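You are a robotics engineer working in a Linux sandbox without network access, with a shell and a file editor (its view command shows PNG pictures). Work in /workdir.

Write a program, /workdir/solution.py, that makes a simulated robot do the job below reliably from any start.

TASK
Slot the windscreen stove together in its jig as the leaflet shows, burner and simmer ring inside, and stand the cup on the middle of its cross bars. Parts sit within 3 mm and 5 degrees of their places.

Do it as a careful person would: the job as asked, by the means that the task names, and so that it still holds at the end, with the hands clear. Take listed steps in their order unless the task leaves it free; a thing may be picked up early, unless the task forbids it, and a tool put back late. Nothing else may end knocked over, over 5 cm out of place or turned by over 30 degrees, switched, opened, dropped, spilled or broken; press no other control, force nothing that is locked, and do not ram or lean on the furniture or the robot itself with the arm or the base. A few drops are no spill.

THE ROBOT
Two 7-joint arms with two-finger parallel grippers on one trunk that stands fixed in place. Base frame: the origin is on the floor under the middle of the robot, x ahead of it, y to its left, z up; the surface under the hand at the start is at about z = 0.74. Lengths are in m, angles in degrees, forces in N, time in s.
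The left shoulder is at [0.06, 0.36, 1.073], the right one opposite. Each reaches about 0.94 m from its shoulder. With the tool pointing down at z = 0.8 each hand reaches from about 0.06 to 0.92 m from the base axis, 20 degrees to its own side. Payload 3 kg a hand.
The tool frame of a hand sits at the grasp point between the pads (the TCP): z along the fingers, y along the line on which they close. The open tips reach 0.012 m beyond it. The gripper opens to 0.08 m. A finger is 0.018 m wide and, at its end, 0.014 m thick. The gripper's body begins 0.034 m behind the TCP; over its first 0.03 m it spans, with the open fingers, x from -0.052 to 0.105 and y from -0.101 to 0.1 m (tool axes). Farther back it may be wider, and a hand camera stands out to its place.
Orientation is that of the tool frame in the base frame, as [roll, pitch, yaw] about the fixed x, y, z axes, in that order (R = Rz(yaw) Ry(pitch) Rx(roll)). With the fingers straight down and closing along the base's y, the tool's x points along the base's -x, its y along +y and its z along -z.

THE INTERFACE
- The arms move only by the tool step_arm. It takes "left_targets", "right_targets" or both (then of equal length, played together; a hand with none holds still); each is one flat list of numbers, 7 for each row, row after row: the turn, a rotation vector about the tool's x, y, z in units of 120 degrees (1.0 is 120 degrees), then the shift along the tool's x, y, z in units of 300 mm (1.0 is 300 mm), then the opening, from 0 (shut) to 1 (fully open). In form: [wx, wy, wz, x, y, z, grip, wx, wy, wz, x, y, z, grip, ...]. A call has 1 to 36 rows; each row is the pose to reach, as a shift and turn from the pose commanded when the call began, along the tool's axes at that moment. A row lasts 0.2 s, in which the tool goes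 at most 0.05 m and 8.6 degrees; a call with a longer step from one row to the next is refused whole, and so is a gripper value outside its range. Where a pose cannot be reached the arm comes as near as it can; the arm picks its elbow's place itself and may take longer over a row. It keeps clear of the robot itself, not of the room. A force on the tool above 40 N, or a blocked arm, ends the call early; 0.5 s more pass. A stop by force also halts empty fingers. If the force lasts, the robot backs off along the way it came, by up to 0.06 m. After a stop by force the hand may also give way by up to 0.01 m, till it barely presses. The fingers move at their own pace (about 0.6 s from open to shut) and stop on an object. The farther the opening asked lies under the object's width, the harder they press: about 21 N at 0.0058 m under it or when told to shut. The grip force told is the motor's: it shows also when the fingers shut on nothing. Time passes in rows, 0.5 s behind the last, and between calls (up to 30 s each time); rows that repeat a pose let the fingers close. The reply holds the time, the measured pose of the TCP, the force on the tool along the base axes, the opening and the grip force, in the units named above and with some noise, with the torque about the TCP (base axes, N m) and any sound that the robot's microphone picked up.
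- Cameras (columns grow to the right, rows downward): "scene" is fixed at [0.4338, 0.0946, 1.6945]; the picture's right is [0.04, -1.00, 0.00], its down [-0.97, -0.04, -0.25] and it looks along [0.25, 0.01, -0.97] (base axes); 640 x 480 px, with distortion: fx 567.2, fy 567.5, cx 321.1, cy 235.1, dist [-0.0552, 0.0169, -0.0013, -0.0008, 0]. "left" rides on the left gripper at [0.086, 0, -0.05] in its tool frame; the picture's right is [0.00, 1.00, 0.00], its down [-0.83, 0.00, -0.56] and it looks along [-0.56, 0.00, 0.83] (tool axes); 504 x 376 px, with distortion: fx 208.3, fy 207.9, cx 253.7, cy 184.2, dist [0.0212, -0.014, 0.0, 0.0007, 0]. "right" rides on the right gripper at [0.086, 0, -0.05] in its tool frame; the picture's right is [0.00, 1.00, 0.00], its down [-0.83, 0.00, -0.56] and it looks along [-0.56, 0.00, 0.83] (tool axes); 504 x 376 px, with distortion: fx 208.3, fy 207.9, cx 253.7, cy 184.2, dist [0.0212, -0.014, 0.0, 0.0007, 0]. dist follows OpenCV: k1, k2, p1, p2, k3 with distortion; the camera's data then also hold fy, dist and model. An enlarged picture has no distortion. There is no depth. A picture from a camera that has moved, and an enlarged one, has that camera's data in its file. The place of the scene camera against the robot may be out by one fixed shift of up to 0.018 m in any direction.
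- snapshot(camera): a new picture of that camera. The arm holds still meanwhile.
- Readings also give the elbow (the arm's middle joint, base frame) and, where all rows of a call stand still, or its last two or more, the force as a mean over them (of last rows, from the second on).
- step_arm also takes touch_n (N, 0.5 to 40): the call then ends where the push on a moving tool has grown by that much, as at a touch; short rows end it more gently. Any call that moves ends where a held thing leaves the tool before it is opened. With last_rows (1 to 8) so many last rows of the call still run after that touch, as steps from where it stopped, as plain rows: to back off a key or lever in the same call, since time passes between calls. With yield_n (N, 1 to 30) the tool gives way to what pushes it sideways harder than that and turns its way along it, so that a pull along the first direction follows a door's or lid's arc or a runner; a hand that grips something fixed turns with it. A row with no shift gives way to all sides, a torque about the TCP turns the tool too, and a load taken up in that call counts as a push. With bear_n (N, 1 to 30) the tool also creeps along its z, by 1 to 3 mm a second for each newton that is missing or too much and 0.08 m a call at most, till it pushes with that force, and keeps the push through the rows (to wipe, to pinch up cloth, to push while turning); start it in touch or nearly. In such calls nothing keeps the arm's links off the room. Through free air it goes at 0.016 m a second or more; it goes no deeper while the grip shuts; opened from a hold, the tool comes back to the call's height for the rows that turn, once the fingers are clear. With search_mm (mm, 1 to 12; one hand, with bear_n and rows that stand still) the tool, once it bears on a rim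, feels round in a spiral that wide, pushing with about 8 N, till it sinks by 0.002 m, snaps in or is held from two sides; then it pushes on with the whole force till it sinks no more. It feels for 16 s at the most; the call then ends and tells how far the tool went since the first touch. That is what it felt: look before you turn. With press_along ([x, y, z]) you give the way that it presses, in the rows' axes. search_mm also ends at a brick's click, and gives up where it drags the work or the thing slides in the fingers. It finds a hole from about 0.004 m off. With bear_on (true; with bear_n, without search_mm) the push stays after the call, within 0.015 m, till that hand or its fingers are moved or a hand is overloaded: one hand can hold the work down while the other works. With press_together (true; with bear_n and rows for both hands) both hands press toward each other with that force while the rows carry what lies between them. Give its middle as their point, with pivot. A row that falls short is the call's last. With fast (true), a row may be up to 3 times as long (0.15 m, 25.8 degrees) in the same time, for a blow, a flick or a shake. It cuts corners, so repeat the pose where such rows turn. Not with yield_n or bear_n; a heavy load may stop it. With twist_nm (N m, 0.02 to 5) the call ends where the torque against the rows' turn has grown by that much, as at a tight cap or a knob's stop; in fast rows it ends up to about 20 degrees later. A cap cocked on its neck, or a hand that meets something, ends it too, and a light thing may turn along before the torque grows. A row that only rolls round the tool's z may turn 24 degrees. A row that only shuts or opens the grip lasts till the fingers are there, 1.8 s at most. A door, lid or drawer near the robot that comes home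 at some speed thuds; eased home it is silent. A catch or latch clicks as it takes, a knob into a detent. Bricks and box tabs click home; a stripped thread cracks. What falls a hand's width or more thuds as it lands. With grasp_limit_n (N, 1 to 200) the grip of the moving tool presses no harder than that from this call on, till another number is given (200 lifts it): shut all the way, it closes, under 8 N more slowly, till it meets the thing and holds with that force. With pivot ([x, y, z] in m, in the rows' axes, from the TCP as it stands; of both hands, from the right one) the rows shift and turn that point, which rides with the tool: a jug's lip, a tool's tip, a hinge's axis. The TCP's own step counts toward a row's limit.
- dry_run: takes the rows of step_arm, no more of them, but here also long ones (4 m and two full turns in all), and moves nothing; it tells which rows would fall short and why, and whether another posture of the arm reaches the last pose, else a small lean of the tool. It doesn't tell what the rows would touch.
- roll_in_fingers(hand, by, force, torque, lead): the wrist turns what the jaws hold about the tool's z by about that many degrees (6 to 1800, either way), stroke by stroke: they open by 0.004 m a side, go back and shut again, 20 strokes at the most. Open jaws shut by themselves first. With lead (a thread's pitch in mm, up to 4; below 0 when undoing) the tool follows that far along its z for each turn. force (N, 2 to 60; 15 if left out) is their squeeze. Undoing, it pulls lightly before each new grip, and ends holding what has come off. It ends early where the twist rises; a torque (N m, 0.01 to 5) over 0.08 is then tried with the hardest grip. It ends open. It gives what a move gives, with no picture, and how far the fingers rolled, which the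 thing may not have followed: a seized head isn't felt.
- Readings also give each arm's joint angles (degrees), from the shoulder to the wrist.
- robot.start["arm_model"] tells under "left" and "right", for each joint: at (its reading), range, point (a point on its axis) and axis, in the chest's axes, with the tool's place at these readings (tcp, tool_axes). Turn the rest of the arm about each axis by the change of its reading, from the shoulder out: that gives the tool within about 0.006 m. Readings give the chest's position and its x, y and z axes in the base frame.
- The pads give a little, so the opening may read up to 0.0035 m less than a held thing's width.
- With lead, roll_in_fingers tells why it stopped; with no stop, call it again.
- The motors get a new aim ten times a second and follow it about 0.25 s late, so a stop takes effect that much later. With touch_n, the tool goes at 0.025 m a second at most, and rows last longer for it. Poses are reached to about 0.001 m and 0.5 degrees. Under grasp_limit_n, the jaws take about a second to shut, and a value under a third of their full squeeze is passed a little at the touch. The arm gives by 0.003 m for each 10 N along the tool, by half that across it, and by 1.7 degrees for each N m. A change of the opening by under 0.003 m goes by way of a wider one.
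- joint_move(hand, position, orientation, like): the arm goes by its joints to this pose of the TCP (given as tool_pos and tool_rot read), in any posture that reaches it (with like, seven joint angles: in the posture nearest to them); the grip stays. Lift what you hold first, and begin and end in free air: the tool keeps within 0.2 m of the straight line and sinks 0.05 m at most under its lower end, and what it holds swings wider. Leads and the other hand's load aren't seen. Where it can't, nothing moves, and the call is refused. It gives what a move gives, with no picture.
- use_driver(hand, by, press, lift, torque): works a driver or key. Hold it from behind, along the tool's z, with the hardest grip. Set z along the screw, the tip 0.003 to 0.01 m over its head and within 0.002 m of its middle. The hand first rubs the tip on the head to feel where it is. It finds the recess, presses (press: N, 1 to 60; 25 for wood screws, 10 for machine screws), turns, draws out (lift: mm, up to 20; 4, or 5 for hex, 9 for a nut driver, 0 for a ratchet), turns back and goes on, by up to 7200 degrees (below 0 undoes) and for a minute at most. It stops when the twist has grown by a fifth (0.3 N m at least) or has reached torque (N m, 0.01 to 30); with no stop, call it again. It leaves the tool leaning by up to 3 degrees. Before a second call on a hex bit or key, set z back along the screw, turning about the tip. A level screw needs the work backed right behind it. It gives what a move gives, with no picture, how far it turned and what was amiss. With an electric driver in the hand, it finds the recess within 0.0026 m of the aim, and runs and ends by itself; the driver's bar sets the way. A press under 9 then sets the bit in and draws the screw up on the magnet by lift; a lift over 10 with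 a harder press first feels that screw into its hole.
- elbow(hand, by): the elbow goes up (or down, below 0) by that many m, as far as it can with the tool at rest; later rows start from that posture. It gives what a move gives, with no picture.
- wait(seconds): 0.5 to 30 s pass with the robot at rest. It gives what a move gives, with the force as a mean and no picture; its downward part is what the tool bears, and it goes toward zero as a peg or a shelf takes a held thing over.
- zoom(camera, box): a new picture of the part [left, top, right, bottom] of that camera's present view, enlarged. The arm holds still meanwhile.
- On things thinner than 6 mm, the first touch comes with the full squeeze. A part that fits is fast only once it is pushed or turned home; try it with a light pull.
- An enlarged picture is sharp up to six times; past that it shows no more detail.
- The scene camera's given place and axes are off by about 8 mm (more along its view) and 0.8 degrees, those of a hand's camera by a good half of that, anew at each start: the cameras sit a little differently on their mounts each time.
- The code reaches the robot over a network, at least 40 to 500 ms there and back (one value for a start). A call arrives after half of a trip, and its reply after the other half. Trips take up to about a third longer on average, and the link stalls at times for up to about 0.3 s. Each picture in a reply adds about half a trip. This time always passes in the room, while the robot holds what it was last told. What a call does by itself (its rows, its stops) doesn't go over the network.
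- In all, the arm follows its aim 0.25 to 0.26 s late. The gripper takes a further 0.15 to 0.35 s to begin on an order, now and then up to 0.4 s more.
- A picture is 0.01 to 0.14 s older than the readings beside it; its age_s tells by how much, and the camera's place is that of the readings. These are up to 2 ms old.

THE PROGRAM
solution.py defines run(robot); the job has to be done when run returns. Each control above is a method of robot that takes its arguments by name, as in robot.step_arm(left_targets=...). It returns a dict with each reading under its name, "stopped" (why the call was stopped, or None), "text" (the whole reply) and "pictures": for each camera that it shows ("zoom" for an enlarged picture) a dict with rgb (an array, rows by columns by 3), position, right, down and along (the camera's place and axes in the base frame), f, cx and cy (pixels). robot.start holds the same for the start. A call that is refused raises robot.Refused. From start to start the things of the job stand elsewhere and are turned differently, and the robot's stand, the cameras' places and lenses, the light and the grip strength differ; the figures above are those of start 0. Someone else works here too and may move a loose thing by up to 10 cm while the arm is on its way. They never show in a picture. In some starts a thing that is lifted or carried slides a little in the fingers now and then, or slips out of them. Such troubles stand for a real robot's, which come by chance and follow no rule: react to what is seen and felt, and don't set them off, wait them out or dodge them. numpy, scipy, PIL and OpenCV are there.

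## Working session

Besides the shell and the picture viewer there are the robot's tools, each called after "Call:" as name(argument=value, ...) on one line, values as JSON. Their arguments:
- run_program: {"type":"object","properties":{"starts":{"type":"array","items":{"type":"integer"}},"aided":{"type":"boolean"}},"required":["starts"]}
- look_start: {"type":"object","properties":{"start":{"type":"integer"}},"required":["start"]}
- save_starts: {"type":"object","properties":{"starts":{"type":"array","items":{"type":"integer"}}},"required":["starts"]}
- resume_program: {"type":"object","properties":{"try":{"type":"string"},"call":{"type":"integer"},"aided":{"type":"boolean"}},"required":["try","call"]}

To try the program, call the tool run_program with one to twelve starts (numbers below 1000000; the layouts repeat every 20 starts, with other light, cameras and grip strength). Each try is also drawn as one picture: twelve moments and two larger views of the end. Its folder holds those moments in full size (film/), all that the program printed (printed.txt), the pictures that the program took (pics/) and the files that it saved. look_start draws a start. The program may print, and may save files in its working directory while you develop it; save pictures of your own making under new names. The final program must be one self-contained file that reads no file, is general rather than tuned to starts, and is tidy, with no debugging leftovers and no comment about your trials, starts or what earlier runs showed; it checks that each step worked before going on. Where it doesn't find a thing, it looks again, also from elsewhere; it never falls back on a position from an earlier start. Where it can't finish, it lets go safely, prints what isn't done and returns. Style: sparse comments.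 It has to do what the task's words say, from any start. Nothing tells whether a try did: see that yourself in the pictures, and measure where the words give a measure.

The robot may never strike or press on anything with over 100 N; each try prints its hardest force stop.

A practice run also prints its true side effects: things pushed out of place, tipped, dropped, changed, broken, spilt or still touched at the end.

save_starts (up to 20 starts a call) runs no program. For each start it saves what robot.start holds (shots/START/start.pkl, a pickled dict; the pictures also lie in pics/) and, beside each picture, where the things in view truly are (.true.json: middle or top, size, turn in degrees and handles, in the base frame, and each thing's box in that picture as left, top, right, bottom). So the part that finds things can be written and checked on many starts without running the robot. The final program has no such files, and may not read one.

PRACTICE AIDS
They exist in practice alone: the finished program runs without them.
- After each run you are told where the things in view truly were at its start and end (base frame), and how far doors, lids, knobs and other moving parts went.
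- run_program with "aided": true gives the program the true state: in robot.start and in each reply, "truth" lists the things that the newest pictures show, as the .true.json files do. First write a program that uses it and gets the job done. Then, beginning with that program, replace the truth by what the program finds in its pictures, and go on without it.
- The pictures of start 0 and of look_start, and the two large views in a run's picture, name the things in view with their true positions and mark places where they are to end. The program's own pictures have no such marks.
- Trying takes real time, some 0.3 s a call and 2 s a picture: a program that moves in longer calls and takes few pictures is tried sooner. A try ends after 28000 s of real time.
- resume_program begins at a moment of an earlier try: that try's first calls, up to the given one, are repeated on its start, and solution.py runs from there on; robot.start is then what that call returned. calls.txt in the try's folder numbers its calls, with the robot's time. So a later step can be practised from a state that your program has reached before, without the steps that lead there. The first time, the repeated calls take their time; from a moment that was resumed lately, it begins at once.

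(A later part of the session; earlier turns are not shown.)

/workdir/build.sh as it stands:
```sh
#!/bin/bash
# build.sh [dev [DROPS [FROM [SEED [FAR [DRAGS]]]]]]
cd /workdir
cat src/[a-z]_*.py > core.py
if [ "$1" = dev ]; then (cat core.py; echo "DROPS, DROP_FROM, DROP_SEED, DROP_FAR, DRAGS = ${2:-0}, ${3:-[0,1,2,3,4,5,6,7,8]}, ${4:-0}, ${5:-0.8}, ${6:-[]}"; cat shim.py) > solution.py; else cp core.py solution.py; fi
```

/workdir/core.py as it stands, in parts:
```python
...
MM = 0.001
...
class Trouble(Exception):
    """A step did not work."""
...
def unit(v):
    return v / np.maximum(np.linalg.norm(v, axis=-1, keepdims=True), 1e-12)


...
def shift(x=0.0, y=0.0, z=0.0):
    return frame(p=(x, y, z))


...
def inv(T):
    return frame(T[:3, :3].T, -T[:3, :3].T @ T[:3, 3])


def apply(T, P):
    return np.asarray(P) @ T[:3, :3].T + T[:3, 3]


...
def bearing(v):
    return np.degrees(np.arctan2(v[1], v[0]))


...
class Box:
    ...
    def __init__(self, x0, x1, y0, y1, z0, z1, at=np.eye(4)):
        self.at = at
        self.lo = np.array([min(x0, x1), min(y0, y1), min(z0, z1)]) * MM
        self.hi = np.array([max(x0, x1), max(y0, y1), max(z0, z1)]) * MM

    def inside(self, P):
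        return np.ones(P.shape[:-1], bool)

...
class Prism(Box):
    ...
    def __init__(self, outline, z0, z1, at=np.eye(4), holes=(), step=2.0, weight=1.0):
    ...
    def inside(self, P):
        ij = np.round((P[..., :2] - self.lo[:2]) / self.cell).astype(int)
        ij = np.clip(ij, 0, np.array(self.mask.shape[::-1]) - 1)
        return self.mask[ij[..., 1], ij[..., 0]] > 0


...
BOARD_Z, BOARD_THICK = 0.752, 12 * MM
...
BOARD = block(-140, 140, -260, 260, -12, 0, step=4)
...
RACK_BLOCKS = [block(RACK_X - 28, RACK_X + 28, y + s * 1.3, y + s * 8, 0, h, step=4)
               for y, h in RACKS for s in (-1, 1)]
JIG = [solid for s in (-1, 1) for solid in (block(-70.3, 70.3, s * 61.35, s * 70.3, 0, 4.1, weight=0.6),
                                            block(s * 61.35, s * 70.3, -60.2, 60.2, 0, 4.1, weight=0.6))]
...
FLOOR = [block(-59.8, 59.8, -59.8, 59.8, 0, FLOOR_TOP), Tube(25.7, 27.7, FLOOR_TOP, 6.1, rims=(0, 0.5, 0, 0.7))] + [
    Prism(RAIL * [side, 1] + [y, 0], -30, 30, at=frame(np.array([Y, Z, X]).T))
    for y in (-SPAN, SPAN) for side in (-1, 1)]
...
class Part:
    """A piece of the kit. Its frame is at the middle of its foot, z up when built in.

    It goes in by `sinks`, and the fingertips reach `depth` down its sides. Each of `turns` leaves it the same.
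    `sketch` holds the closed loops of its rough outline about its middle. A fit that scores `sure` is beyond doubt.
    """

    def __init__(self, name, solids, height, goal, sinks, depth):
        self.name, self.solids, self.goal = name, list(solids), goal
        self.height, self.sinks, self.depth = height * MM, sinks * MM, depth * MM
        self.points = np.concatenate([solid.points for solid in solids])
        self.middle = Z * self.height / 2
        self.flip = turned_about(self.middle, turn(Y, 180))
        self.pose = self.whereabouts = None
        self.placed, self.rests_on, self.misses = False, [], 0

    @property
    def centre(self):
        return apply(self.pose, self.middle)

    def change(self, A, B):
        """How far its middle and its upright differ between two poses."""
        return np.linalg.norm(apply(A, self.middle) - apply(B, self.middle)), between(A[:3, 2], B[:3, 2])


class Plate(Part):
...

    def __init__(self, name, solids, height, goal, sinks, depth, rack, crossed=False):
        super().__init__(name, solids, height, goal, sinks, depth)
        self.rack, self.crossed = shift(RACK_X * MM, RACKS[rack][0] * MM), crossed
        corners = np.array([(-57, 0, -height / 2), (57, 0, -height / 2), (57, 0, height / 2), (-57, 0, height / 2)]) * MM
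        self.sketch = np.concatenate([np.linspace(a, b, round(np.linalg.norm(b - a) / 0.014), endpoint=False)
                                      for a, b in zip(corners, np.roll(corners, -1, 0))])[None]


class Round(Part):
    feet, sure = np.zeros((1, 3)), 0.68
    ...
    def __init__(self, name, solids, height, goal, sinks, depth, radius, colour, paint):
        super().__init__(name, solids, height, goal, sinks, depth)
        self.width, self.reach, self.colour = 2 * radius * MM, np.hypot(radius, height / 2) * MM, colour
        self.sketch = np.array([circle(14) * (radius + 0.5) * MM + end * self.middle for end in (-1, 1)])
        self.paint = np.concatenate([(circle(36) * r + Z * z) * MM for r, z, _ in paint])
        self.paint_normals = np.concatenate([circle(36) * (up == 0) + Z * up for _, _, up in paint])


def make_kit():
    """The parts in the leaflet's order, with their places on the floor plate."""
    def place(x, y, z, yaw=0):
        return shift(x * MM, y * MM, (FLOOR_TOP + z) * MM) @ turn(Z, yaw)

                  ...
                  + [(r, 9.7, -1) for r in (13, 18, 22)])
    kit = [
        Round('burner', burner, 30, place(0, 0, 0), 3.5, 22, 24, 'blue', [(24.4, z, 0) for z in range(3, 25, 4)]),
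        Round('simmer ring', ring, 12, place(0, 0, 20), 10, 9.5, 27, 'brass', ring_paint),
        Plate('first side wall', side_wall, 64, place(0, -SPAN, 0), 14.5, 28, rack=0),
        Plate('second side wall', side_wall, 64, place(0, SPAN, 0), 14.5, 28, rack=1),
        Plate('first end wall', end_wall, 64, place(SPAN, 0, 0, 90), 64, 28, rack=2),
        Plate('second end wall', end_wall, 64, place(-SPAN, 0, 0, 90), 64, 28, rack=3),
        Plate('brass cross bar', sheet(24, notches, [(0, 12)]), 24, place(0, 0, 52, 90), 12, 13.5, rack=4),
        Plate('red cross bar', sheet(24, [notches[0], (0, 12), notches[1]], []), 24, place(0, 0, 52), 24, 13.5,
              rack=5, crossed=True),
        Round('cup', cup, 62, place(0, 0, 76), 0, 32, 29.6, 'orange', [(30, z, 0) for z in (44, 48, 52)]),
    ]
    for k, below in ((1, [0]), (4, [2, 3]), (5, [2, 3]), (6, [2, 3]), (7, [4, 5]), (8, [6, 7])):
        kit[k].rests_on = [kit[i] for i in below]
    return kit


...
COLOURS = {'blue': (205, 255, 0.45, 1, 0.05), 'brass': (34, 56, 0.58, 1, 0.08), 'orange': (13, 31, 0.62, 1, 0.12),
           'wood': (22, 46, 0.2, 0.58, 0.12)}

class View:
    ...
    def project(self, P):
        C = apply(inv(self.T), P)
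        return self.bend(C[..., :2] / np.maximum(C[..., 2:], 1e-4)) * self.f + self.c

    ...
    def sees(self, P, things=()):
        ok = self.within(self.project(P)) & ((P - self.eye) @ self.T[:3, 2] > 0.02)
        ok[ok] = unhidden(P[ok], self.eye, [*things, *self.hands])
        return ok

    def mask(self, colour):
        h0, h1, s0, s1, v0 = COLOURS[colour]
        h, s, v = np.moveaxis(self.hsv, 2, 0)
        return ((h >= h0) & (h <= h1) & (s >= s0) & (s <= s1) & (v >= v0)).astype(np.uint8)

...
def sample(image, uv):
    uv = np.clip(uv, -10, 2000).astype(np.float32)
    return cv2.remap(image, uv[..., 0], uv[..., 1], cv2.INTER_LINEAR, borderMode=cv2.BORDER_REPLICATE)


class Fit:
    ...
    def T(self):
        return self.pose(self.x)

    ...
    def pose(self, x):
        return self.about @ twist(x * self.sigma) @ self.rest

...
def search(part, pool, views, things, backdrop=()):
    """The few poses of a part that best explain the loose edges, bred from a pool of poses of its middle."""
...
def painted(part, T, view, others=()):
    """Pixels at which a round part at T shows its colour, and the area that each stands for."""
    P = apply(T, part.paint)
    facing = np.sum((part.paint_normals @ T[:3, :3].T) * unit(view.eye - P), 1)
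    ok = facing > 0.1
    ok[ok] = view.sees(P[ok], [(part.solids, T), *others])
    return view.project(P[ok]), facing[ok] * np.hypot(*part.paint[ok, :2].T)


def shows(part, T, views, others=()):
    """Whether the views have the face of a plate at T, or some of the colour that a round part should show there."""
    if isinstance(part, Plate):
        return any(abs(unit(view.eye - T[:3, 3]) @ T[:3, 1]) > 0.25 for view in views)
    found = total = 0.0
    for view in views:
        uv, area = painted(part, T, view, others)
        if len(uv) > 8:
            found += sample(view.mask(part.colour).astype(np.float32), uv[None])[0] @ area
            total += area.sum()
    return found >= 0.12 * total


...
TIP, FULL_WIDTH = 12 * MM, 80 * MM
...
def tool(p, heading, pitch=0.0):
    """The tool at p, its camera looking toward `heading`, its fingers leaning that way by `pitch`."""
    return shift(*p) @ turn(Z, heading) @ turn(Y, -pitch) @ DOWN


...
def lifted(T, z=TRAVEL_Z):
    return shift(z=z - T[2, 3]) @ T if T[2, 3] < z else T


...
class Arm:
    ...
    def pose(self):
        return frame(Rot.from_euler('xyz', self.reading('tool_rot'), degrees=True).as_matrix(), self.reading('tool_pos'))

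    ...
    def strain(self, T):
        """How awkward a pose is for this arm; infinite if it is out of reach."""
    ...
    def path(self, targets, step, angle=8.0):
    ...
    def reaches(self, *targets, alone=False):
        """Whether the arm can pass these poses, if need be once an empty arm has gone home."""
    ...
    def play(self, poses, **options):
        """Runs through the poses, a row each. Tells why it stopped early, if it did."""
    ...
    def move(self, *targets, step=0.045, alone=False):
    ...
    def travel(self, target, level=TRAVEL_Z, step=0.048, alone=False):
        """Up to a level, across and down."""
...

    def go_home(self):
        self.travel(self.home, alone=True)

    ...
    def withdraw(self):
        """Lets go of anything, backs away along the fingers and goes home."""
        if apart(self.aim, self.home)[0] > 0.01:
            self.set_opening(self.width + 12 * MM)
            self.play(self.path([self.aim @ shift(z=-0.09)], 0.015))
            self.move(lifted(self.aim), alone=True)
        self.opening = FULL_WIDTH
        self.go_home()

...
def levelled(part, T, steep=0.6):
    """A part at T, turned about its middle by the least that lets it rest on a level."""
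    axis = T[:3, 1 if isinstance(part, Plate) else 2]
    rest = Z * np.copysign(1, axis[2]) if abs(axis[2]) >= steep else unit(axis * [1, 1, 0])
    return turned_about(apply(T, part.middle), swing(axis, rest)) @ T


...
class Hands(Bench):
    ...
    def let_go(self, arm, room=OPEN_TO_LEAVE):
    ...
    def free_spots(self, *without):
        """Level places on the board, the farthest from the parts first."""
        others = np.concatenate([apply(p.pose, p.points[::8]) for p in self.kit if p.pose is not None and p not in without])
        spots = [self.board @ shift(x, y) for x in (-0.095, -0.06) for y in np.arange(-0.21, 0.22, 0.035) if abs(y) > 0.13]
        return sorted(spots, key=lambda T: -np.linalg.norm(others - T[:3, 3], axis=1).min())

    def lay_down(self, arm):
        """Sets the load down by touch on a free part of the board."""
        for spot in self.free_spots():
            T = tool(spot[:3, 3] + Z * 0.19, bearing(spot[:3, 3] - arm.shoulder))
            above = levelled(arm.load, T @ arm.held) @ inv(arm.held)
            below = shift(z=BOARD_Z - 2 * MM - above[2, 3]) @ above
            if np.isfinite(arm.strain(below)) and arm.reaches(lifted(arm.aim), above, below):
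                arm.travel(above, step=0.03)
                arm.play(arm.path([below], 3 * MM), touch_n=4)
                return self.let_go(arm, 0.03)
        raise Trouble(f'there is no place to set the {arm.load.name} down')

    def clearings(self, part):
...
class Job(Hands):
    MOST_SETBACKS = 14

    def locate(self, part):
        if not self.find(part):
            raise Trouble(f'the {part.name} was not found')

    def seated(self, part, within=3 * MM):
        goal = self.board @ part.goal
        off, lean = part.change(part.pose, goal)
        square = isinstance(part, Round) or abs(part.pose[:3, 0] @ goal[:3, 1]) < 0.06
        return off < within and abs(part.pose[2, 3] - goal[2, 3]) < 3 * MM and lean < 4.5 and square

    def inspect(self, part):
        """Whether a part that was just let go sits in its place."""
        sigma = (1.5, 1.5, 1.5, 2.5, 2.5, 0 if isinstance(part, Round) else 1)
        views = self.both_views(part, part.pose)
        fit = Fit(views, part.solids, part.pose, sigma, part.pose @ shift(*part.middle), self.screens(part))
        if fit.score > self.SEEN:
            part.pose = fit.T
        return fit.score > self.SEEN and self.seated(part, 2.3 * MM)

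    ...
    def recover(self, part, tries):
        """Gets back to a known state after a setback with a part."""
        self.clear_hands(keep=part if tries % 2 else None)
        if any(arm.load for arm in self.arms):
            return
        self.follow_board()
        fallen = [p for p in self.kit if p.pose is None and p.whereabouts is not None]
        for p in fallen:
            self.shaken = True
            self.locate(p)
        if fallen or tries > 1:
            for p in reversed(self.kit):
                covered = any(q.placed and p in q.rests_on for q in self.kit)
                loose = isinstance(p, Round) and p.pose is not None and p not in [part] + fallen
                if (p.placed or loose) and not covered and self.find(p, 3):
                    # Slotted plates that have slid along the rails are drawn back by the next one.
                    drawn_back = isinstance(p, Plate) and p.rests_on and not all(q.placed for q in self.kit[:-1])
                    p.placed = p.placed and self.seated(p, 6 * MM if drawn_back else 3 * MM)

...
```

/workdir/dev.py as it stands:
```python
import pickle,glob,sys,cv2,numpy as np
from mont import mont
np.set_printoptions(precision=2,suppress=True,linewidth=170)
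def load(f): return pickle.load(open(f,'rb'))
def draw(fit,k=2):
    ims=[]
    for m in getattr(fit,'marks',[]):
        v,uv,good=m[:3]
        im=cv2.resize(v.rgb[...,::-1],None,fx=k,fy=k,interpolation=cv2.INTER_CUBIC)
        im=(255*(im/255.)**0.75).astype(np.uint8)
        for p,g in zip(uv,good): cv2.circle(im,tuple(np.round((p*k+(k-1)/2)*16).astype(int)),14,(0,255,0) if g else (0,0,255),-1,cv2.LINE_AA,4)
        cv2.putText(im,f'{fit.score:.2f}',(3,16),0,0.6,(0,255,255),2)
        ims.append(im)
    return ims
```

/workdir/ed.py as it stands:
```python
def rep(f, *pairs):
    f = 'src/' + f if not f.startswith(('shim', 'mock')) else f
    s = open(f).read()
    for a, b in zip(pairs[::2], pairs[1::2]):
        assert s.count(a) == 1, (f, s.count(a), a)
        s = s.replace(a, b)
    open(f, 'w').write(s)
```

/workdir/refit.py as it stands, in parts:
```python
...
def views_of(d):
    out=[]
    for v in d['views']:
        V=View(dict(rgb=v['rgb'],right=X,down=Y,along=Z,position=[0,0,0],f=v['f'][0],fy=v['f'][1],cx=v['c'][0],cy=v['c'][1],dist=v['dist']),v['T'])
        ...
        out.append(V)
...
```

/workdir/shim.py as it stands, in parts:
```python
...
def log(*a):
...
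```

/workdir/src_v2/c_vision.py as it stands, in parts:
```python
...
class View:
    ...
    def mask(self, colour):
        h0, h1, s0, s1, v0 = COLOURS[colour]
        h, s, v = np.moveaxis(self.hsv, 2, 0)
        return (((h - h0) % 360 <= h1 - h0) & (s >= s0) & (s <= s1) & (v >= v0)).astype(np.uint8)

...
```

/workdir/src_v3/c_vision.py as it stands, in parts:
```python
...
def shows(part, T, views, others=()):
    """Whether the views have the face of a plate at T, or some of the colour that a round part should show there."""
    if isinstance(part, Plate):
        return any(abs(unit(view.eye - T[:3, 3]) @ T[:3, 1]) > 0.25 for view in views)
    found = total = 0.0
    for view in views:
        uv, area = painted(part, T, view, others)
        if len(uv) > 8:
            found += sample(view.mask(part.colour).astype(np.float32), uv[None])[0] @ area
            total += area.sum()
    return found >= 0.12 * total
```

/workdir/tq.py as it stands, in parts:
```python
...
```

```bash
cd /workdir && cat tr.py | head -50; ls runs | wc -l; find runs -name 'f*.pkl' | wc -l; cat refit.py | head -40
```

```text
from tq import *
for f in sys.argv[1:]:
    j, p = state(f); t = time.time(); g = j.choose(p, j.board @ p.goal)
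    print(p.name, rel(j, p, p.pose), g and (g.arm.side, round(float(g.cost), 1), g.span, g.room), round(time.time() - t, 1))
127
6391
from core import *
from dev import *
import core
def views_of(d):
    out=[]
    for v in d['views']:
        V=View(dict(rgb=v['rgb'],right=X,down=Y,along=Z,position=[0,0,0],f=v['f'][0],fy=v['f'][1],cx=v['c'][0],cy=v['c'][1],dist=v['dist']),v['T'])
        V.hands=[([Box(*(np.c_[lo,hi].ravel()/MM)) for lo,hi in s],T) for s,T in v['hands']]; V.side=v['side']; V.tool=v['tool']
        out.append(V)
    return out
def others_of(d,kit):
    return [(RACK_BLOCKS+JIG,d['board']),(FLOOR,d['floor'])]+[(p.solids,T) for i,(p,T) in enumerate(zip(kit,d['poses'])) if T is not None and i!=d['part']]
def unroll(view,T,side,rr,zz,k=14):
    # picture in the plane through the axis that touches the silhouette
    eye=apply(inv(T),view.eye); a=np.arctan2(eye[1],eye[0])+side
    R,H=np.meshgrid(np.arange(*rr,1/k),np.arange(zz[1],zz[0],-1/k))
    P=np.stack([R*np.cos(a),R*np.sin(a),H],-1)*MM
    im=sample(view.rgb,view.project(apply(T,P)))[...,::-1].copy(); im=(255*(im/255.)**.7).astype(np.uint8)
    for r in range(int(rr[0]),int(rr[1])+1): cv2.line(im,(int((r-rr[0])*k),0),(int((r-rr[0])*k),8 if r%5 else 22),(0,255,255),1)
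    for z in range(int(zz[0]),int(zz[1])+1): cv2.line(im,(0,int((zz[1]-z)*k)),(8 if z%5 else 22,int((zz[1]-z)*k)),(0,255,255),1)
    return im
if __name__=='__main__':
    d=load('runs/011_start10/f021.pkl'); vs=views_of(d); T=shift(.526,-.116,.7518); print(d['T'])
    ims=[unroll(v,T,s*np.pi/2*0.9,(20,35),(-5,66),11) for v in vs for s in(-1,1)]
    def wrap(v,r,k=11):
        eye=apply(inv(T),v.eye); a=np.arctan2(eye[1],eye[0])
        A,H=np.meshgrid(a+np.arange(-1.3,1.3,.01),np.arange(66,-5,-1/k))
        im=sample(v.rgb,v.project(apply(T,np.stack([r*np.cos(A),r*np.sin(A),H],-1)*MM)))[...,::-1].copy()
        for z in range(-5,67): cv2.line(im,(0,int((66-z)*k)),(8 if z%5 else 22,int((66-z)*k)),(0,255,255),1)
        return im
    cv2.imwrite('tmp/a.png',np.hstack(ims+[wrap(v,29) for v in vs]))
```

```bash
cd /workdir && cat > t19.py <<'EOF'
import sys, glob, pickle, re
from core import *
from refit import views_of
from multiprocessing import Pool
kit = make_kit()
def face(part):
    P = np.array([(x, 0, z) for x in np.arange(-52, 53, 4) for z in np.linspace(4, part.height/MM-4, 4)]) * MM
    return P[part.solids[0].inside(apply(inv(part.solids[0].at), P))]
def one(f):
    try: d = pickle.load(open(f, 'rb'))
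    except Exception: return
    if d.get('part') not in (6, 7) or 'board' not in d: return
    run = f.split('/')[1]; k = int(f[-7:-4])
    m = re.search(rf'fit{k} (\w+) ([\d.]+)', open(f'runs/{run}/log.txt').read())
    if not m: return
    part = kit[d['part']]; T = d['T']
    others = [([BOARD] + RACK_BLOCKS + JIG, d['board']), (FLOOR, d['board'])] + [(p.solids, Q) for i, (p, Q) in enumerate(zip(kit, d['poses'])) if Q is not None and i != d['part']]
    out = []
    for v in views_of(d):
        P = apply(T, face(part)); c = abs(unit(v.eye - T[:3, 3]) @ T[:3, 1])
        ok = v.sees(P + T[:3,1] * np.sign((v.eye - T[:3, 3]) @ T[:3, 1]) * MM, others)
        if ok.sum() > 8: out.append((c, sample(v.hsv, v.project(P[ok])[None])[0]))
    return run, k, d['part'], m[1], float(m[2]), apply(inv(d['board']) @ T, part.middle) / MM, T[2, 1], out
if __name__ == '__main__':
    fs = sorted(glob.glob('runs/*/f*.pkl'))
    with Pool(4) as p: r = [x for x in p.map(one, fs, 20) if x]
    pickle.dump(r, open('tmp/bars.pkl', 'wb')); print(len(r))
EOF
OMP_NUM_THREADS=1 timeout 550 python3 t19.py
```

```text
1097
```

```bash
cd /workdir && cat > t20.py <<'EOF'
import pickle, numpy as np
r = pickle.load(open('tmp/bars.pkl', 'rb'))
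np.set_printoptions(precision=2, suppress=True, linewidth=200)
for part in (6, 7):
    rows = []
    for run, k, p, who, score, c, ny, out in r:
        if p != part or score < 0.78: continue
        if c[0] > 140 or abs(c[1]) > 240: continue
        for cs, hsv in out:
            if cs > 0.25:
                h = (hsv[:, 0] + 180) % 360 - 180
                rows.append((np.median(h), np.median(hsv[:, 1]), np.median(hsv[:, 2]), abs(ny)))
    rows = np.array(rows); print(part, len(rows))
    print(np.percentile(rows, [0, 1, 5, 25, 50, 75, 95, 99, 100], axis=0).T)
    f = rows[rows[:, 3] > 0.7]; print('flat', len(f)); print(np.percentile(f, [0, 1, 5, 25, 50, 75, 95, 99, 100], axis=0).T)
for run, k, p, who, score, c, ny, out in r:
    if run == '030_start51' and score > 0.52 and who == 'study':
        print(k, score, c.round(), [(round(cs, 2), np.median(h, 0)) for cs, h in out])
EOF
python3 t20.py | cut -c1-220
```

```text
6 694
[[28.81 31.82 33.34 37.58 40.18 41.51 41.89 42.78 47.31]
 [ 0.37  0.53  0.6   0.66  0.68  0.74  0.89  0.92  0.93]
 [ 0.15  0.17  0.22  0.29  0.39  0.47  0.54  0.69  0.88]
 [ 0.    0.    0.    0.    0.91  1.    1.    1.01  1.04]]
flat 371
[[28.81 35.4  37.43 40.51 41.33 41.69 41.94 42.79 47.31]
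 [ 0.43  0.58  0.61  0.65  0.67  0.68  0.71  0.73  0.75]
 [ 0.2   0.28  0.34  0.43  0.47  0.5   0.56  0.75  0.88]
 [ 0.7   0.88  0.91  1.    1.    1.    1.    1.02  1.04]]
7 259
[[-0.58  0.32  1.56  2.6   3.37  3.98  5.03 14.26 30.01]
 [ 0.04  0.09  0.73  0.78  0.8   0.83  0.86  0.88  0.88]
 [ 0.11  0.12  0.14  0.19  0.23  0.27  0.35  0.44  0.49]
 [ 0.    0.    0.    0.    0.    0.01  0.98  1.    1.  ]]
flat 21
[[-0.13  0.31  2.05  2.49  2.65  7.27 14.31 20.67 22.26]
 [ 0.04  0.04  0.05  0.13  0.77  0.79  0.8   0.8   0.8 ]
 [ 0.13  0.14  0.15  0.26  0.33  0.4   0.48  0.49  0.49]
 [ 0.7   0.74  0.89  0.98  0.98  1.    1.    1.    1.  ]]
56 0.97 [  60. -170.   12.] [(np.float64(0.65), array([32.93,  0.89,  0.32], dtype=float32)), (np.float64(0.0), array([36.83,  0.62,  0.54], dtype=float32))]
71 0.64 [156. 131. -16.] [(np.float64(1.0), array([164.98,   0.1 ,   0.26], dtype=float32)), (np.float64(0.83), array([149.6 ,   0.09,   0.2 ], dtype=float32)), (np.float64(0.59), array([163.72,   0.1 ,   0.33], dtype=fl
113 0.54 [170. 135.   4.] [(np.float64(0.59), array([235.31,   0.06,   0.84], dtype=float32)), (np.float64(0.92), array([234.53,   0.06,   0.87], dtype=float32)), (np.float64(0.79), array([238.03,   0.05,   0.68], dtype=
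143 0.54 [174. 139.  -0.] [(np.float64(0.65), array([233.95,   0.06,   0.84], dtype=float32)), (np.float64(0.95), array([245.38,   0.03,   0.52], dtype=float32))]
179 0.58 [65. 16.  5.] [(np.float64(0.86), array([30.87,  0.33,  0.31], dtype=float32)), (np.float64(0.69), array([30.11,  0.36,  0.3 ], dtype=float32)), (np.float64(0.69), array([30.24,  0.35,  0.29], dtype=float32))]
197 0.7 [ 87. 252. -11.] []
205 0.81 [ 88. 249. -13.] []
220 0.6 [ 88. 250. -14.] []
263 0.54 [-24. 389. -15.] [(np.float64(0.27), array([357.31,   0.41,   0.37], dtype=float32)), (np.float64(0.11), array([358.98,   0.56,   0.48], dtype=float32)), (np.float64(0.32), array([356.22,   0.34,   0.44], dtype=
271 0.76 [  8. -24.  45.] [(np.float64(0.87), array([37.63,  0.72,  0.34], dtype=float32)), (np.float64(0.47), array([36.95,  0.73,  0.22], dtype=float32)), (np.float64(0.21), array([34.24,  0.55,  0.25], dtype=float32))
273 0.86 [  8. -24.  45.] [(np.float64(0.26), array([33.91,  0.62,  0.22], dtype=float32)), (np.float64(0.75), array([37.59,  0.74,  0.28], dtype=float32))]
283 0.77 [  8. -25.  46.] [(np.float64(0.73), array([37.69,  0.72,  0.3 ], dtype=float32)), (np.float64(0.05), array([37.58,  0.6 ,  0.32], dtype=float32))]
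```

```bash
cd /workdir && cp -r src src_v4a && cat > tmp/e1.py <<'EOF'
import sys; sys.path.insert(0, '.')
from ed import rep
rep('d_arms.py',
'''    def go_home(self):
''', '''    def rise(self):
        """Goes straight up to travel height, as far as the arm can."""
        self.play(self.path([lifted(self.aim)], 0.03))

    def go_home(self):
''',
'''            self.move(lifted(self.aim), alone=True)
        self.opening = FULL_WIDTH''', '''            self.rise()
        self.opening = FULL_WIDTH''')
rep('g_hands.py',
'''        for spot in self.free_spots():
            T = tool(spot[:3, 3] + Z * 0.19, bearing(spot[:3, 3] - arm.shoulder))
            above = levelled(arm.load, T @ arm.held) @ inv(arm.held)
            below = shift(z=BOARD_Z - 2 * MM - above[2, 3]) @ above
            if np.isfinite(arm.strain(below)) and arm.reaches(lifted(arm.aim), above, below):
                arm.travel(above, step=0.03)
                arm.play(arm.path([below], 3 * MM), touch_n=4)
                return self.let_go(arm, 0.03)
        raise Trouble(f'there is no place to set the {arm.load.name} down')
''', '''        arm.rise()
        ways = []
        for spot in self.free_spots():
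            T = tool(spot[:3, 3] + Z * 0.19, bearing(spot[:3, 3] - arm.shoulder))
            above = levelled(arm.load, T @ arm.held) @ inv(arm.held)
            ways.append((above, shift(z=BOARD_Z - 2 * MM - above[2, 3]) @ above))
        within = (way for way in ways if np.isfinite(arm.strain(way[1])) and arm.reaches(*way))
        above, below = next(within, min(ways, key=lambda way: arm.strain(way[1])))
        arm.travel(above, step=0.03)
        arm.play(arm.path([below], 3 * MM), touch_n=4)
        self.let_go(arm, 0.03)
''')
rep('h_job.py',
'''abs(part.pose[:3, 0] @ goal[:3, 1]) < 0.06
''', '''abs(part.pose[:3, 0] @ goal[:3, 1]) < max(0.06, 6 * within)
''',
'''    def inspect(self, part):''', '''    def covered(self, part):
        """Whether another part is built onto this one, or is slotted onto it somewhat out of place."""
        return any(p.placed or isinstance(p, Plate) and p.pose is not None
                   and p.change(p.pose, self.board @ p.goal)[0] < self.SLIDE for p in self.kit if part in p.rests_on)

    def inspect(self, part):''',
'''    MOST_SETBACKS = 14
''', '''    MOST_SETBACKS, SLIDE = 14, 20 * MM
''',
'''                covered = any(q.placed and p in q.rests_on for q in self.kit)
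''', '',
'''not covered and''', '''not self.covered(p) and''',
'''6 * MM if drawn_back''', '''self.SLIDE if drawn_back''')
rep('b_models.py',
'''    def __init__(self, name, solids, height, goal, sinks, depth):
        self.name, self.solids, self.goal = name, list(solids), goal
''', '''    def __init__(self, name, solids, height, goal, sinks, depth, colour):
        self.name, self.solids, self.goal, self.colour = name, list(solids), goal, colour
''',
'''A fit that scores `sure` is beyond doubt.
''', '''A fit that scores `sure` is beyond doubt.
    `paint` holds points that have its colour, with their normals and the areas that they stand for.
''',
'''rack, crossed=False):
        super().__init__(name, solids, height, goal, sinks, depth)
''', '''rack, colour=None, crossed=False):
        super().__init__(name, solids, height, goal, sinks, depth, colour)
''',
'''np.roll(corners, -1, 0))])[None]
''', '''np.roll(corners, -1, 0))])[None]
        self.paint = np.array(list(itertools.product(range(-40, 41, 4), (-1.3, 1.3), np.linspace(4, height - 4, 4)))) * MM
        self.paint_normals, self.paint_areas = unit(self.paint * Y), np.ones(len(self.paint))
''',
'''        super().__init__(name, solids, height, goal, sinks, depth)
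        self.width, self.reach, self.colour = 2 * radius * MM, np.hypot(radius, height / 2) * MM, colour
''', '''        super().__init__(name, solids, height, goal, sinks, depth, colour)
        self.width, self.reach = 2 * radius * MM, np.hypot(radius, height / 2) * MM
''',
'''for _, _, up in paint])
''', '''for _, _, up in paint])
        self.paint_areas = np.hypot(*self.paint[:, :2].T)
''',
'''place(0, 0, 52, 90), 12, 13.5, rack=4),''', '''place(0, 0, 52, 90), 12, 13.5, rack=4, colour='gold'),''',
'''rack=5, crossed=True),''', '''rack=5, colour='red', crossed=True),''')
rep('c_vision.py',
'''           'wood': (22, 46, 0.2, 0.58, 0.12)}''', '''           'gold': (26, 56, 0.54, 1, 0.06), 'red': (-15, 16, 0.55, 1, 0.04), 'wood': (22, 46, 0.2, 0.58, 0.12)}''',
'''((h >= h0) & (h <= h1) & (s >= s0)''', '''(((h - h0) % 360 <= h1 - h0) & (s >= s0)''',
'''at which a round part at T shows''', '''at which a part at T shows''',
'''facing[ok] * np.hypot(*part.paint[ok, :2].T)''', '''(facing * part.paint_areas)[ok]''',
'''    """Whether the views have the face of a plate at T, or some of the colour that a round part should show there."""
    if isinstance(part, Plate):
        return any(abs(unit(view.eye - T[:3, 3]) @ T[:3, 1]) > 0.25 for view in views)
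    found = total = 0.0
    for view in views:
''', '''    """Whether the views have some of the colour that a part at T should show, and of a plate its face."""
    if isinstance(part, Plate) and all(abs(unit(view.eye - T[:3, 3]) @ T[:3, 1]) < 0.25 for view in views):
        return False
    found = total = 0.0
    for view in views if part.colour else ():
''')
EOF
python3 tmp/e1.py && ./build.sh && cat > t19.py <<'EOF'
import sys, glob, pickle, re
from core import *
from refit import views_of
from multiprocessing import Pool
kit = make_kit()
def one(f):
    try: d = pickle.load(open(f, 'rb'))
    except Exception: return
    if d.get('part') not in (6, 7) or 'board' not in d: return
    run = f.split('/')[1]; k = int(f[-7:-4])
    m = re.search(rf'fit{k} (\w+) ([\d.]+)', open(f'runs/{run}/log.txt').read())
    if not m or m[1] != 'study': return
    part = kit[d['part']]; T = d['T']
    others = [([BOARD] + RACK_BLOCKS + JIG, d['board']), (FLOOR, d['board'])] + [(p.solids, Q) for i, (p, Q) in enumerate(zip(kit, d['poses'])) if Q is not None and i != d['part']]
    found = total = 0; vs = views_of(d)
    for view in vs:
        uv, area = painted(part, T, view, others)
        if len(uv) > 8:
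            found += sample(view.mask(part.colour).astype(np.float32), uv[None])[0] @ area; total += area.sum()
    return run, k, d['part'], float(m[2]), (apply(inv(d['board']) @ T, part.middle) / MM).round(), round(T[2, 1], 2), round(found / max(total, 1e-9), 2), round(total), shows(part, T, vs, others)
if __name__ == '__main__':
    fs = sorted(glob.glob('runs/*/f*.pkl'))
    with Pool(4) as p: r = [x for x in p.map(one, fs, 20) if x]
    print(len(r), sum(x[6] > .5 for x in r))
    for x in r:
        if x[3] > .52 and x[6] < .5: print(*x)
EOF
OMP_NUM_THREADS=1 timeout 550 python3 t19.py
```

```text
539 413
019_start31 64 6 0.57 [175. -13. -12.] 0.42 0.0 15 False
019_start31 72 6 0.67 [176. -21.  -6.] 0.46 0.0 64 False
019_start31 101 6 0.81 [162. -46.   8.] 0.68 0.0 0 False
019_start31 105 6 0.57 [165. -45.   6.] 0.67 0.0 37 False
019_start33 58 7 0.68 [174. -94. -17.] 0.53 0.0 20 False
019_start33 66 7 0.71 [173. -90. -18.] 0.44 0.0 54 False
019_start33 80 7 0.54 [175. -91. -20.] 0.39 0.0 43 False
019_start33 119 7 0.68 [169. -20.  -7.] 0.69 0.0 34 False
019_start34 67 7 0.56 [167. -83.  11.] 0.64 0.0 28 False
019_start34 81 7 0.72 [179. -43.  -7.] 0.67 0.0 0 False
019_start34 94 7 0.59 [175.  -7.  -3.] 0.63 0.0 19 False
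019_start34 120 7 0.67 [187.  35. -16.] 0.79 0.0 14 False
019_start34 133 7 0.7 [183. -10. -14.] 0.67 0.0 19 False
019_start34 146 7 0.86 [185. -27. -13.] 0.72 0.0 10 False
019_start34 151 7 0.56 [185. -26. -13.] 0.72 0.0 9 False
019_start34 164 7 0.69 [187. -10.  -9.] 0.58 0.0 45 False
019_start34 177 7 0.77 [168.  24.  -2.] 0.8 0.0 14 False
019_start34 182 7 0.61 [170.  25.  -0.] 0.69 0.0 0 False
019_start34 195 7 0.82 [173.  23.  -4.] 0.55 0.0 32 False
019_start34 200 7 0.6 [172.  23.  -2.] 0.51 0.0 29 False
019_start34 213 7 0.7 [179.  25. -13.] 0.69 0.0 17 False
019_start34 226 7 0.72 [185.  71. -16.] 0.82 0.0 17 False
019_start34 239 7 0.8 [185.  68. -18.] 0.73 0.0 24 False
019_start34 244 7 0.79 [184.  67. -18.] 0.73 0.0 24 False
021_start33 164 7 0.58 [156. -89.  -7.] 1.0 0.0 218 False
021_start33 216 7 0.77 [118. -69.  13.] 0.18 0.0 37 False
021_start33 292 7 0.67 [-91.   3.  13.] 0.73 0.0 96 False
021_start33 342 7 0.74 [-59.   2.   2.] 0.98 0.01 99 False
021_start33 346 7 0.75 [-58.  15.   2.] 0.98 0.0 71 False
021_start33 361 7 0.87 [-58.  16.   1.] 0.98 0.0 33 False
021_start33 367 7 0.89 [-58.  15.   1.] 0.98 0.0 28 False
021_start33 373 7 0.91 [-58.  15.  -0.] 0.99 0.0 0 True
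021_start33 379 7 0.92 [-58.  16.   0.] 0.99 0.0 0 True
021_start33 385 7 0.72 [-58.  16.   0.] 0.99 0.0 0 True
021_start33 399 7 0.86 [-58.  16.   1.] 0.98 0.0 58 False
021_start44 57 6 0.56 [60. 20. 20.] 0.91 0.0 105 False
021_start44 116 6 0.83 [65. 18. -2.] 0.98 0.0 14 False
022_start56 101 6 0.87 [19. -3. 42.] 0.65 0.4 22 True
022_start56 111 6 0.84 [19. -3. 43.] 0.67 0.22 28 False
022_start56 163 6 0.85 [19. -3. 43.] 0.67 0.23 29 False
022_start56 174 6 0.8 [19. -3. 43.] 0.66 0.0 10 False
022_start56 188 6 0.86 [19. -3. 42.] 0.67 0.25 29 False
022_start56 231 6 0.79 [20. -2. 43.] 0.7 0.41 22 True
022_start56 249 6 0.85 [19. -4. 43.] 0.67 0.45 38 True
023_start49 58 6 0.61 [80. -4. -1.] -0.11 0.44 18 True
023_start49 60 6 0.66 [ 74. -13.  13.] 0.42 0.22 55 True
023_start49 84 6 0.79 [ 73. -11.  16.] 0.36 0.09 13 False
023_start49 97 6 0.74 [75. -4. 15.] 0.39 0.0 43 False
023_start49 105 6 0.58 [75. -3. 15.] 0.36 0.01 24 False
023_start49 121 6 0.59 [77. -0. 10.] 0.36 0.0 13 False
023_start49 130 6 0.75 [76. -3. 11.] 0.39 0.02 51 False
023_start49 134 6 0.73 [76. -3. 12.] 0.36 0.0 24 False
030_start45 57 6 0.62 [63. 17. -8.] 0.99 0.0 0 True
030_start45 59 6 0.75 [67. 19. -8.] 0.55 0.0 0 True
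030_start45 65 6 0.75 [ 17. -17.  46.] 0.48 0.3 30 False
030_start45 69 6 0.79 [ 16. -17.  47.] 0.49 0.36 34 True
030_start45 77 6 0.95 [ 16. -16.  47.] 0.49 0.15 36 False
030_start45 85 6 0.81 [ 16. -16.  47.] 0.49 0.15 31 False
030_start48 59 6 0.68 [62. 17.  4.] 1.0 0.0 70 False
030_start48 77 6 0.54 [64. 17.  8.] 0.87 0.0 126 False
030_start51 71 6 0.64 [156. 131. -16.] 0.78 0.0 157 False
030_start51 113 6 0.54 [170. 135.   4.] 0.44 0.0 196 False
030_start51 143 6 0.54 [174. 139.  -0.] 0.87 0.0 135 False
030_start51 179 6 0.58 [65. 16.  5.] 0.95 0.0 89 False
030_start51 197 6 0.7 [ 87. 252. -11.] 1.0 0.0 0 True
030_start51 205 6 0.81 [ 88. 249. -13.] 1.0 0.0 0 True
030_start51 220 6 0.6 [ 88. 250. -14.] 1.0 0.0 0 True
030_start51 263 6 0.54 [-24. 389. -15.] -0.05 0.0 59 False
```

```bash
cd /workdir && grep TRUTH runs/023_start49/log.txt | grep brass\ cross | head -12; grep TRUTH runs/021_start33/log.txt | grep red | tail -5; python3 -c "
import cv2, numpy as np
ims=[cv2.imread(f) for f in ['runs/023_start49/f084.jpg','runs/023_start49/f130.jpg','runs/022_start56/f174.jpg','runs/030_start45/f077.jpg']]
ims=[cv2.resize(i,(1000,int(i.shape[0]*1000/i.shape[1]))) for i in ims]
cv2.imwrite('tmp/m.png',np.vstack(ims))"
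```

```text
[197]     TRUTH brass cross bar [60.3 -169.3 11.8] 0 0.0
[198]     TRUTH brass cross bar [60.3 -169.3 26.8] 0 0.0
[201]     TRUTH brass cross bar [68.1 -15.3 118.8] 0 82.0
[202]     TRUTH brass cross bar [68.1 -15.3 15.8] 0 82.0
[311]      TRUTH brass cross bar [70.1 -16.3 16.8] 5 84.0
[312]      TRUTH brass cross bar [89.1 -13.2 0.8] 90 93.0
[384]      TRUTH brass cross bar [89.1 -12.2 0.8] 90 93.0
[385]      TRUTH brass cross bar [112.1 2.8 0.8] 90 91.0
[396]      TRUTH brass cross bar [118.1 12.8 0.8] 90 91.0
[407]      TRUTH brass cross bar [122.1 24.8 0.8] 90 90.0
[418]      TRUTH brass cross bar [122.1 12.8 0.8] 90 91.0
[455]      TRUTH brass cross bar [122.1 25.8 0.8] 90 90.0
[232]     TRUTH red cross bar [0.0 0.8 67.1] 3 0.0
[405]      TRUTH red cross bar [-14.0 3.9 67.1] 2 -3.0
[406]      TRUTH red cross bar [-16.0 4.9 67.1] 2 -3.0
[441]      TRUTH red cross bar [-18.0 3.9 67.1] 2 -4.0
[442]      TRUTH red cross bar [-19.0 3.9 67.1] 3 -4.0
```

View /workdir/tmp/m.png

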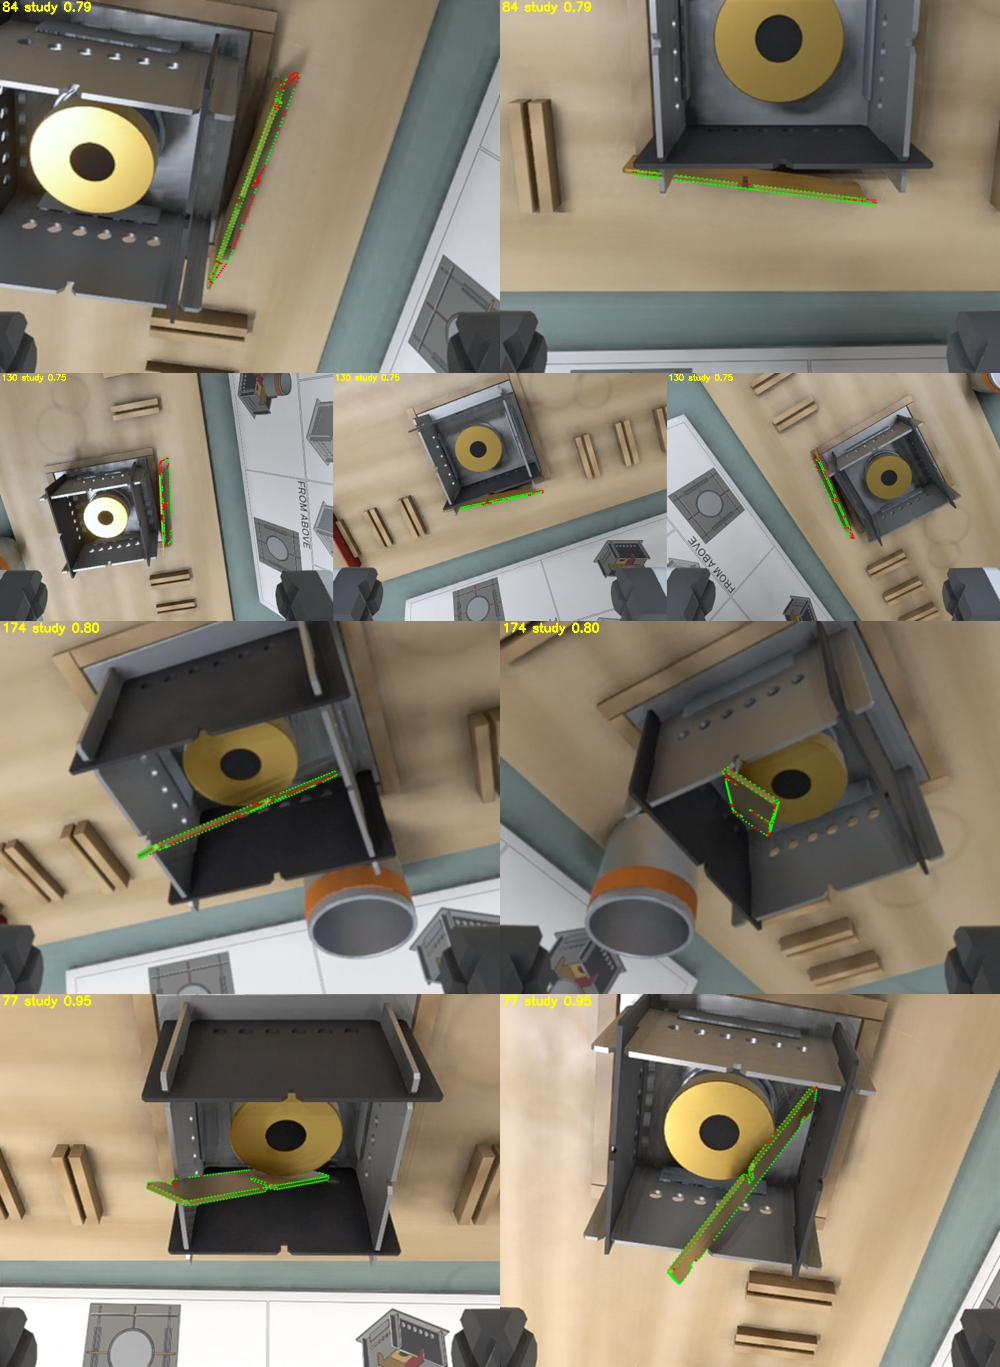

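```bash
cd /workdir && cat > tmp/e2.py <<'EOF'
import sys; sys.path.insert(0, '.')
from ed import rep
rep('c_vision.py',
'''    found = total = 0.0
    for view in views if part.colour else ():
''', '''    if part.colour is None:
        return True
    found = total = 0.0
    for view in views:
''',
'''    return found >= 0.12 * total
''', '''    return found >= 0.12 * total if total else isinstance(part, Round)
''')
EOF
python3 tmp/e2.py && ./build.sh && export OMP_NUM_THREADS=1 && (timeout 500 python3 mock.py 3 > tmp/m1.txt 2>&1 & timeout 500 python3 mock.py 7 drop=7 > tmp/m2.txt 2>&1 & timeout 500 python3 mock.py 11 drop=4 > tmp/m3.txt 2>&1 & wait); tail -n 12 tmp/m1.txt tmp/m2.txt tmp/m3.txt; sed -n '/def covered/,/def inspect/p;/def recover/,/def work/p' src/h_job.py
```

```text
==> tmp/m1.txt <==
['3'] calls 144 pics 75 sim 310 real 45 off [0.4, 0.5, 0.2, 0.2, 0.1, 0.4, 0.5, 0.4, 0.3]

==> tmp/m2.txt <==
   trouble: 105 the right arm stopped: the held thing left the tool
   recover 105 brass cross bar
   recover done 10s
   hand_over 159
   hand_over done 2s
['7', 'drop=7'] calls 218 pics 124 sim 505 real 74 off [0.5, 0.9, 0.4, 0.0, 0.2, 0.2, 0.2, 0.2, 0.2]

==> tmp/m3.txt <==
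   trouble: 62 the left arm stopped: the held thing left the tool
   recover 62 second side wall
   recover done 4s
   hand_over 92
   hand_over done 2s
['11', 'drop=4'] calls 209 pics 109 sim 495 real 76 off [0.4, 0.6, 0.3, 0.5, 0.1, 0.3, 0.3, 0.4, 0.2]
    def covered(self, part):
        """Whether another part is built onto this one, or is slotted onto it somewhat out of place."""
        return any(p.placed or isinstance(p, Plate) and p.pose is not None
                   and p.change(p.pose, self.board @ p.goal)[0] < self.SLIDE for p in self.kit if part in p.rests_on)

    def inspect(self, part):
    def recover(self, part, tries):
        """Gets back to a known state after a setback with a part."""
        self.clear_hands(keep=part if tries % 2 else None)
        if any(arm.load for arm in self.arms):
            return
        self.follow_board()
        fallen = [p for p in self.kit if p.pose is None and p.whereabouts is not None]
        for p in fallen:
            self.shaken = True
            self.locate(p)
        if fallen or tries > 1:
            for p in reversed(self.kit):
                loose = isinstance(p, Round) and p.pose is not None and p not in [part] + fallen
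                if (p.placed or loose) and not self.covered(p) and self.find(p, 3):
                    # Slotted plates that have slid along the rails are drawn back by the next one.
                    drawn_back = isinstance(p, Plate) and p.rests_on and not all(q.placed for q in self.kit[:-1])
                    p.placed = p.placed and self.seated(p, self.SLIDE if drawn_back else 3 * MM)

    def work(self):
```

```bash
cd /workdir && ./build.sh dev 1 "[6]" 7 2
```

```text
(no output)
```

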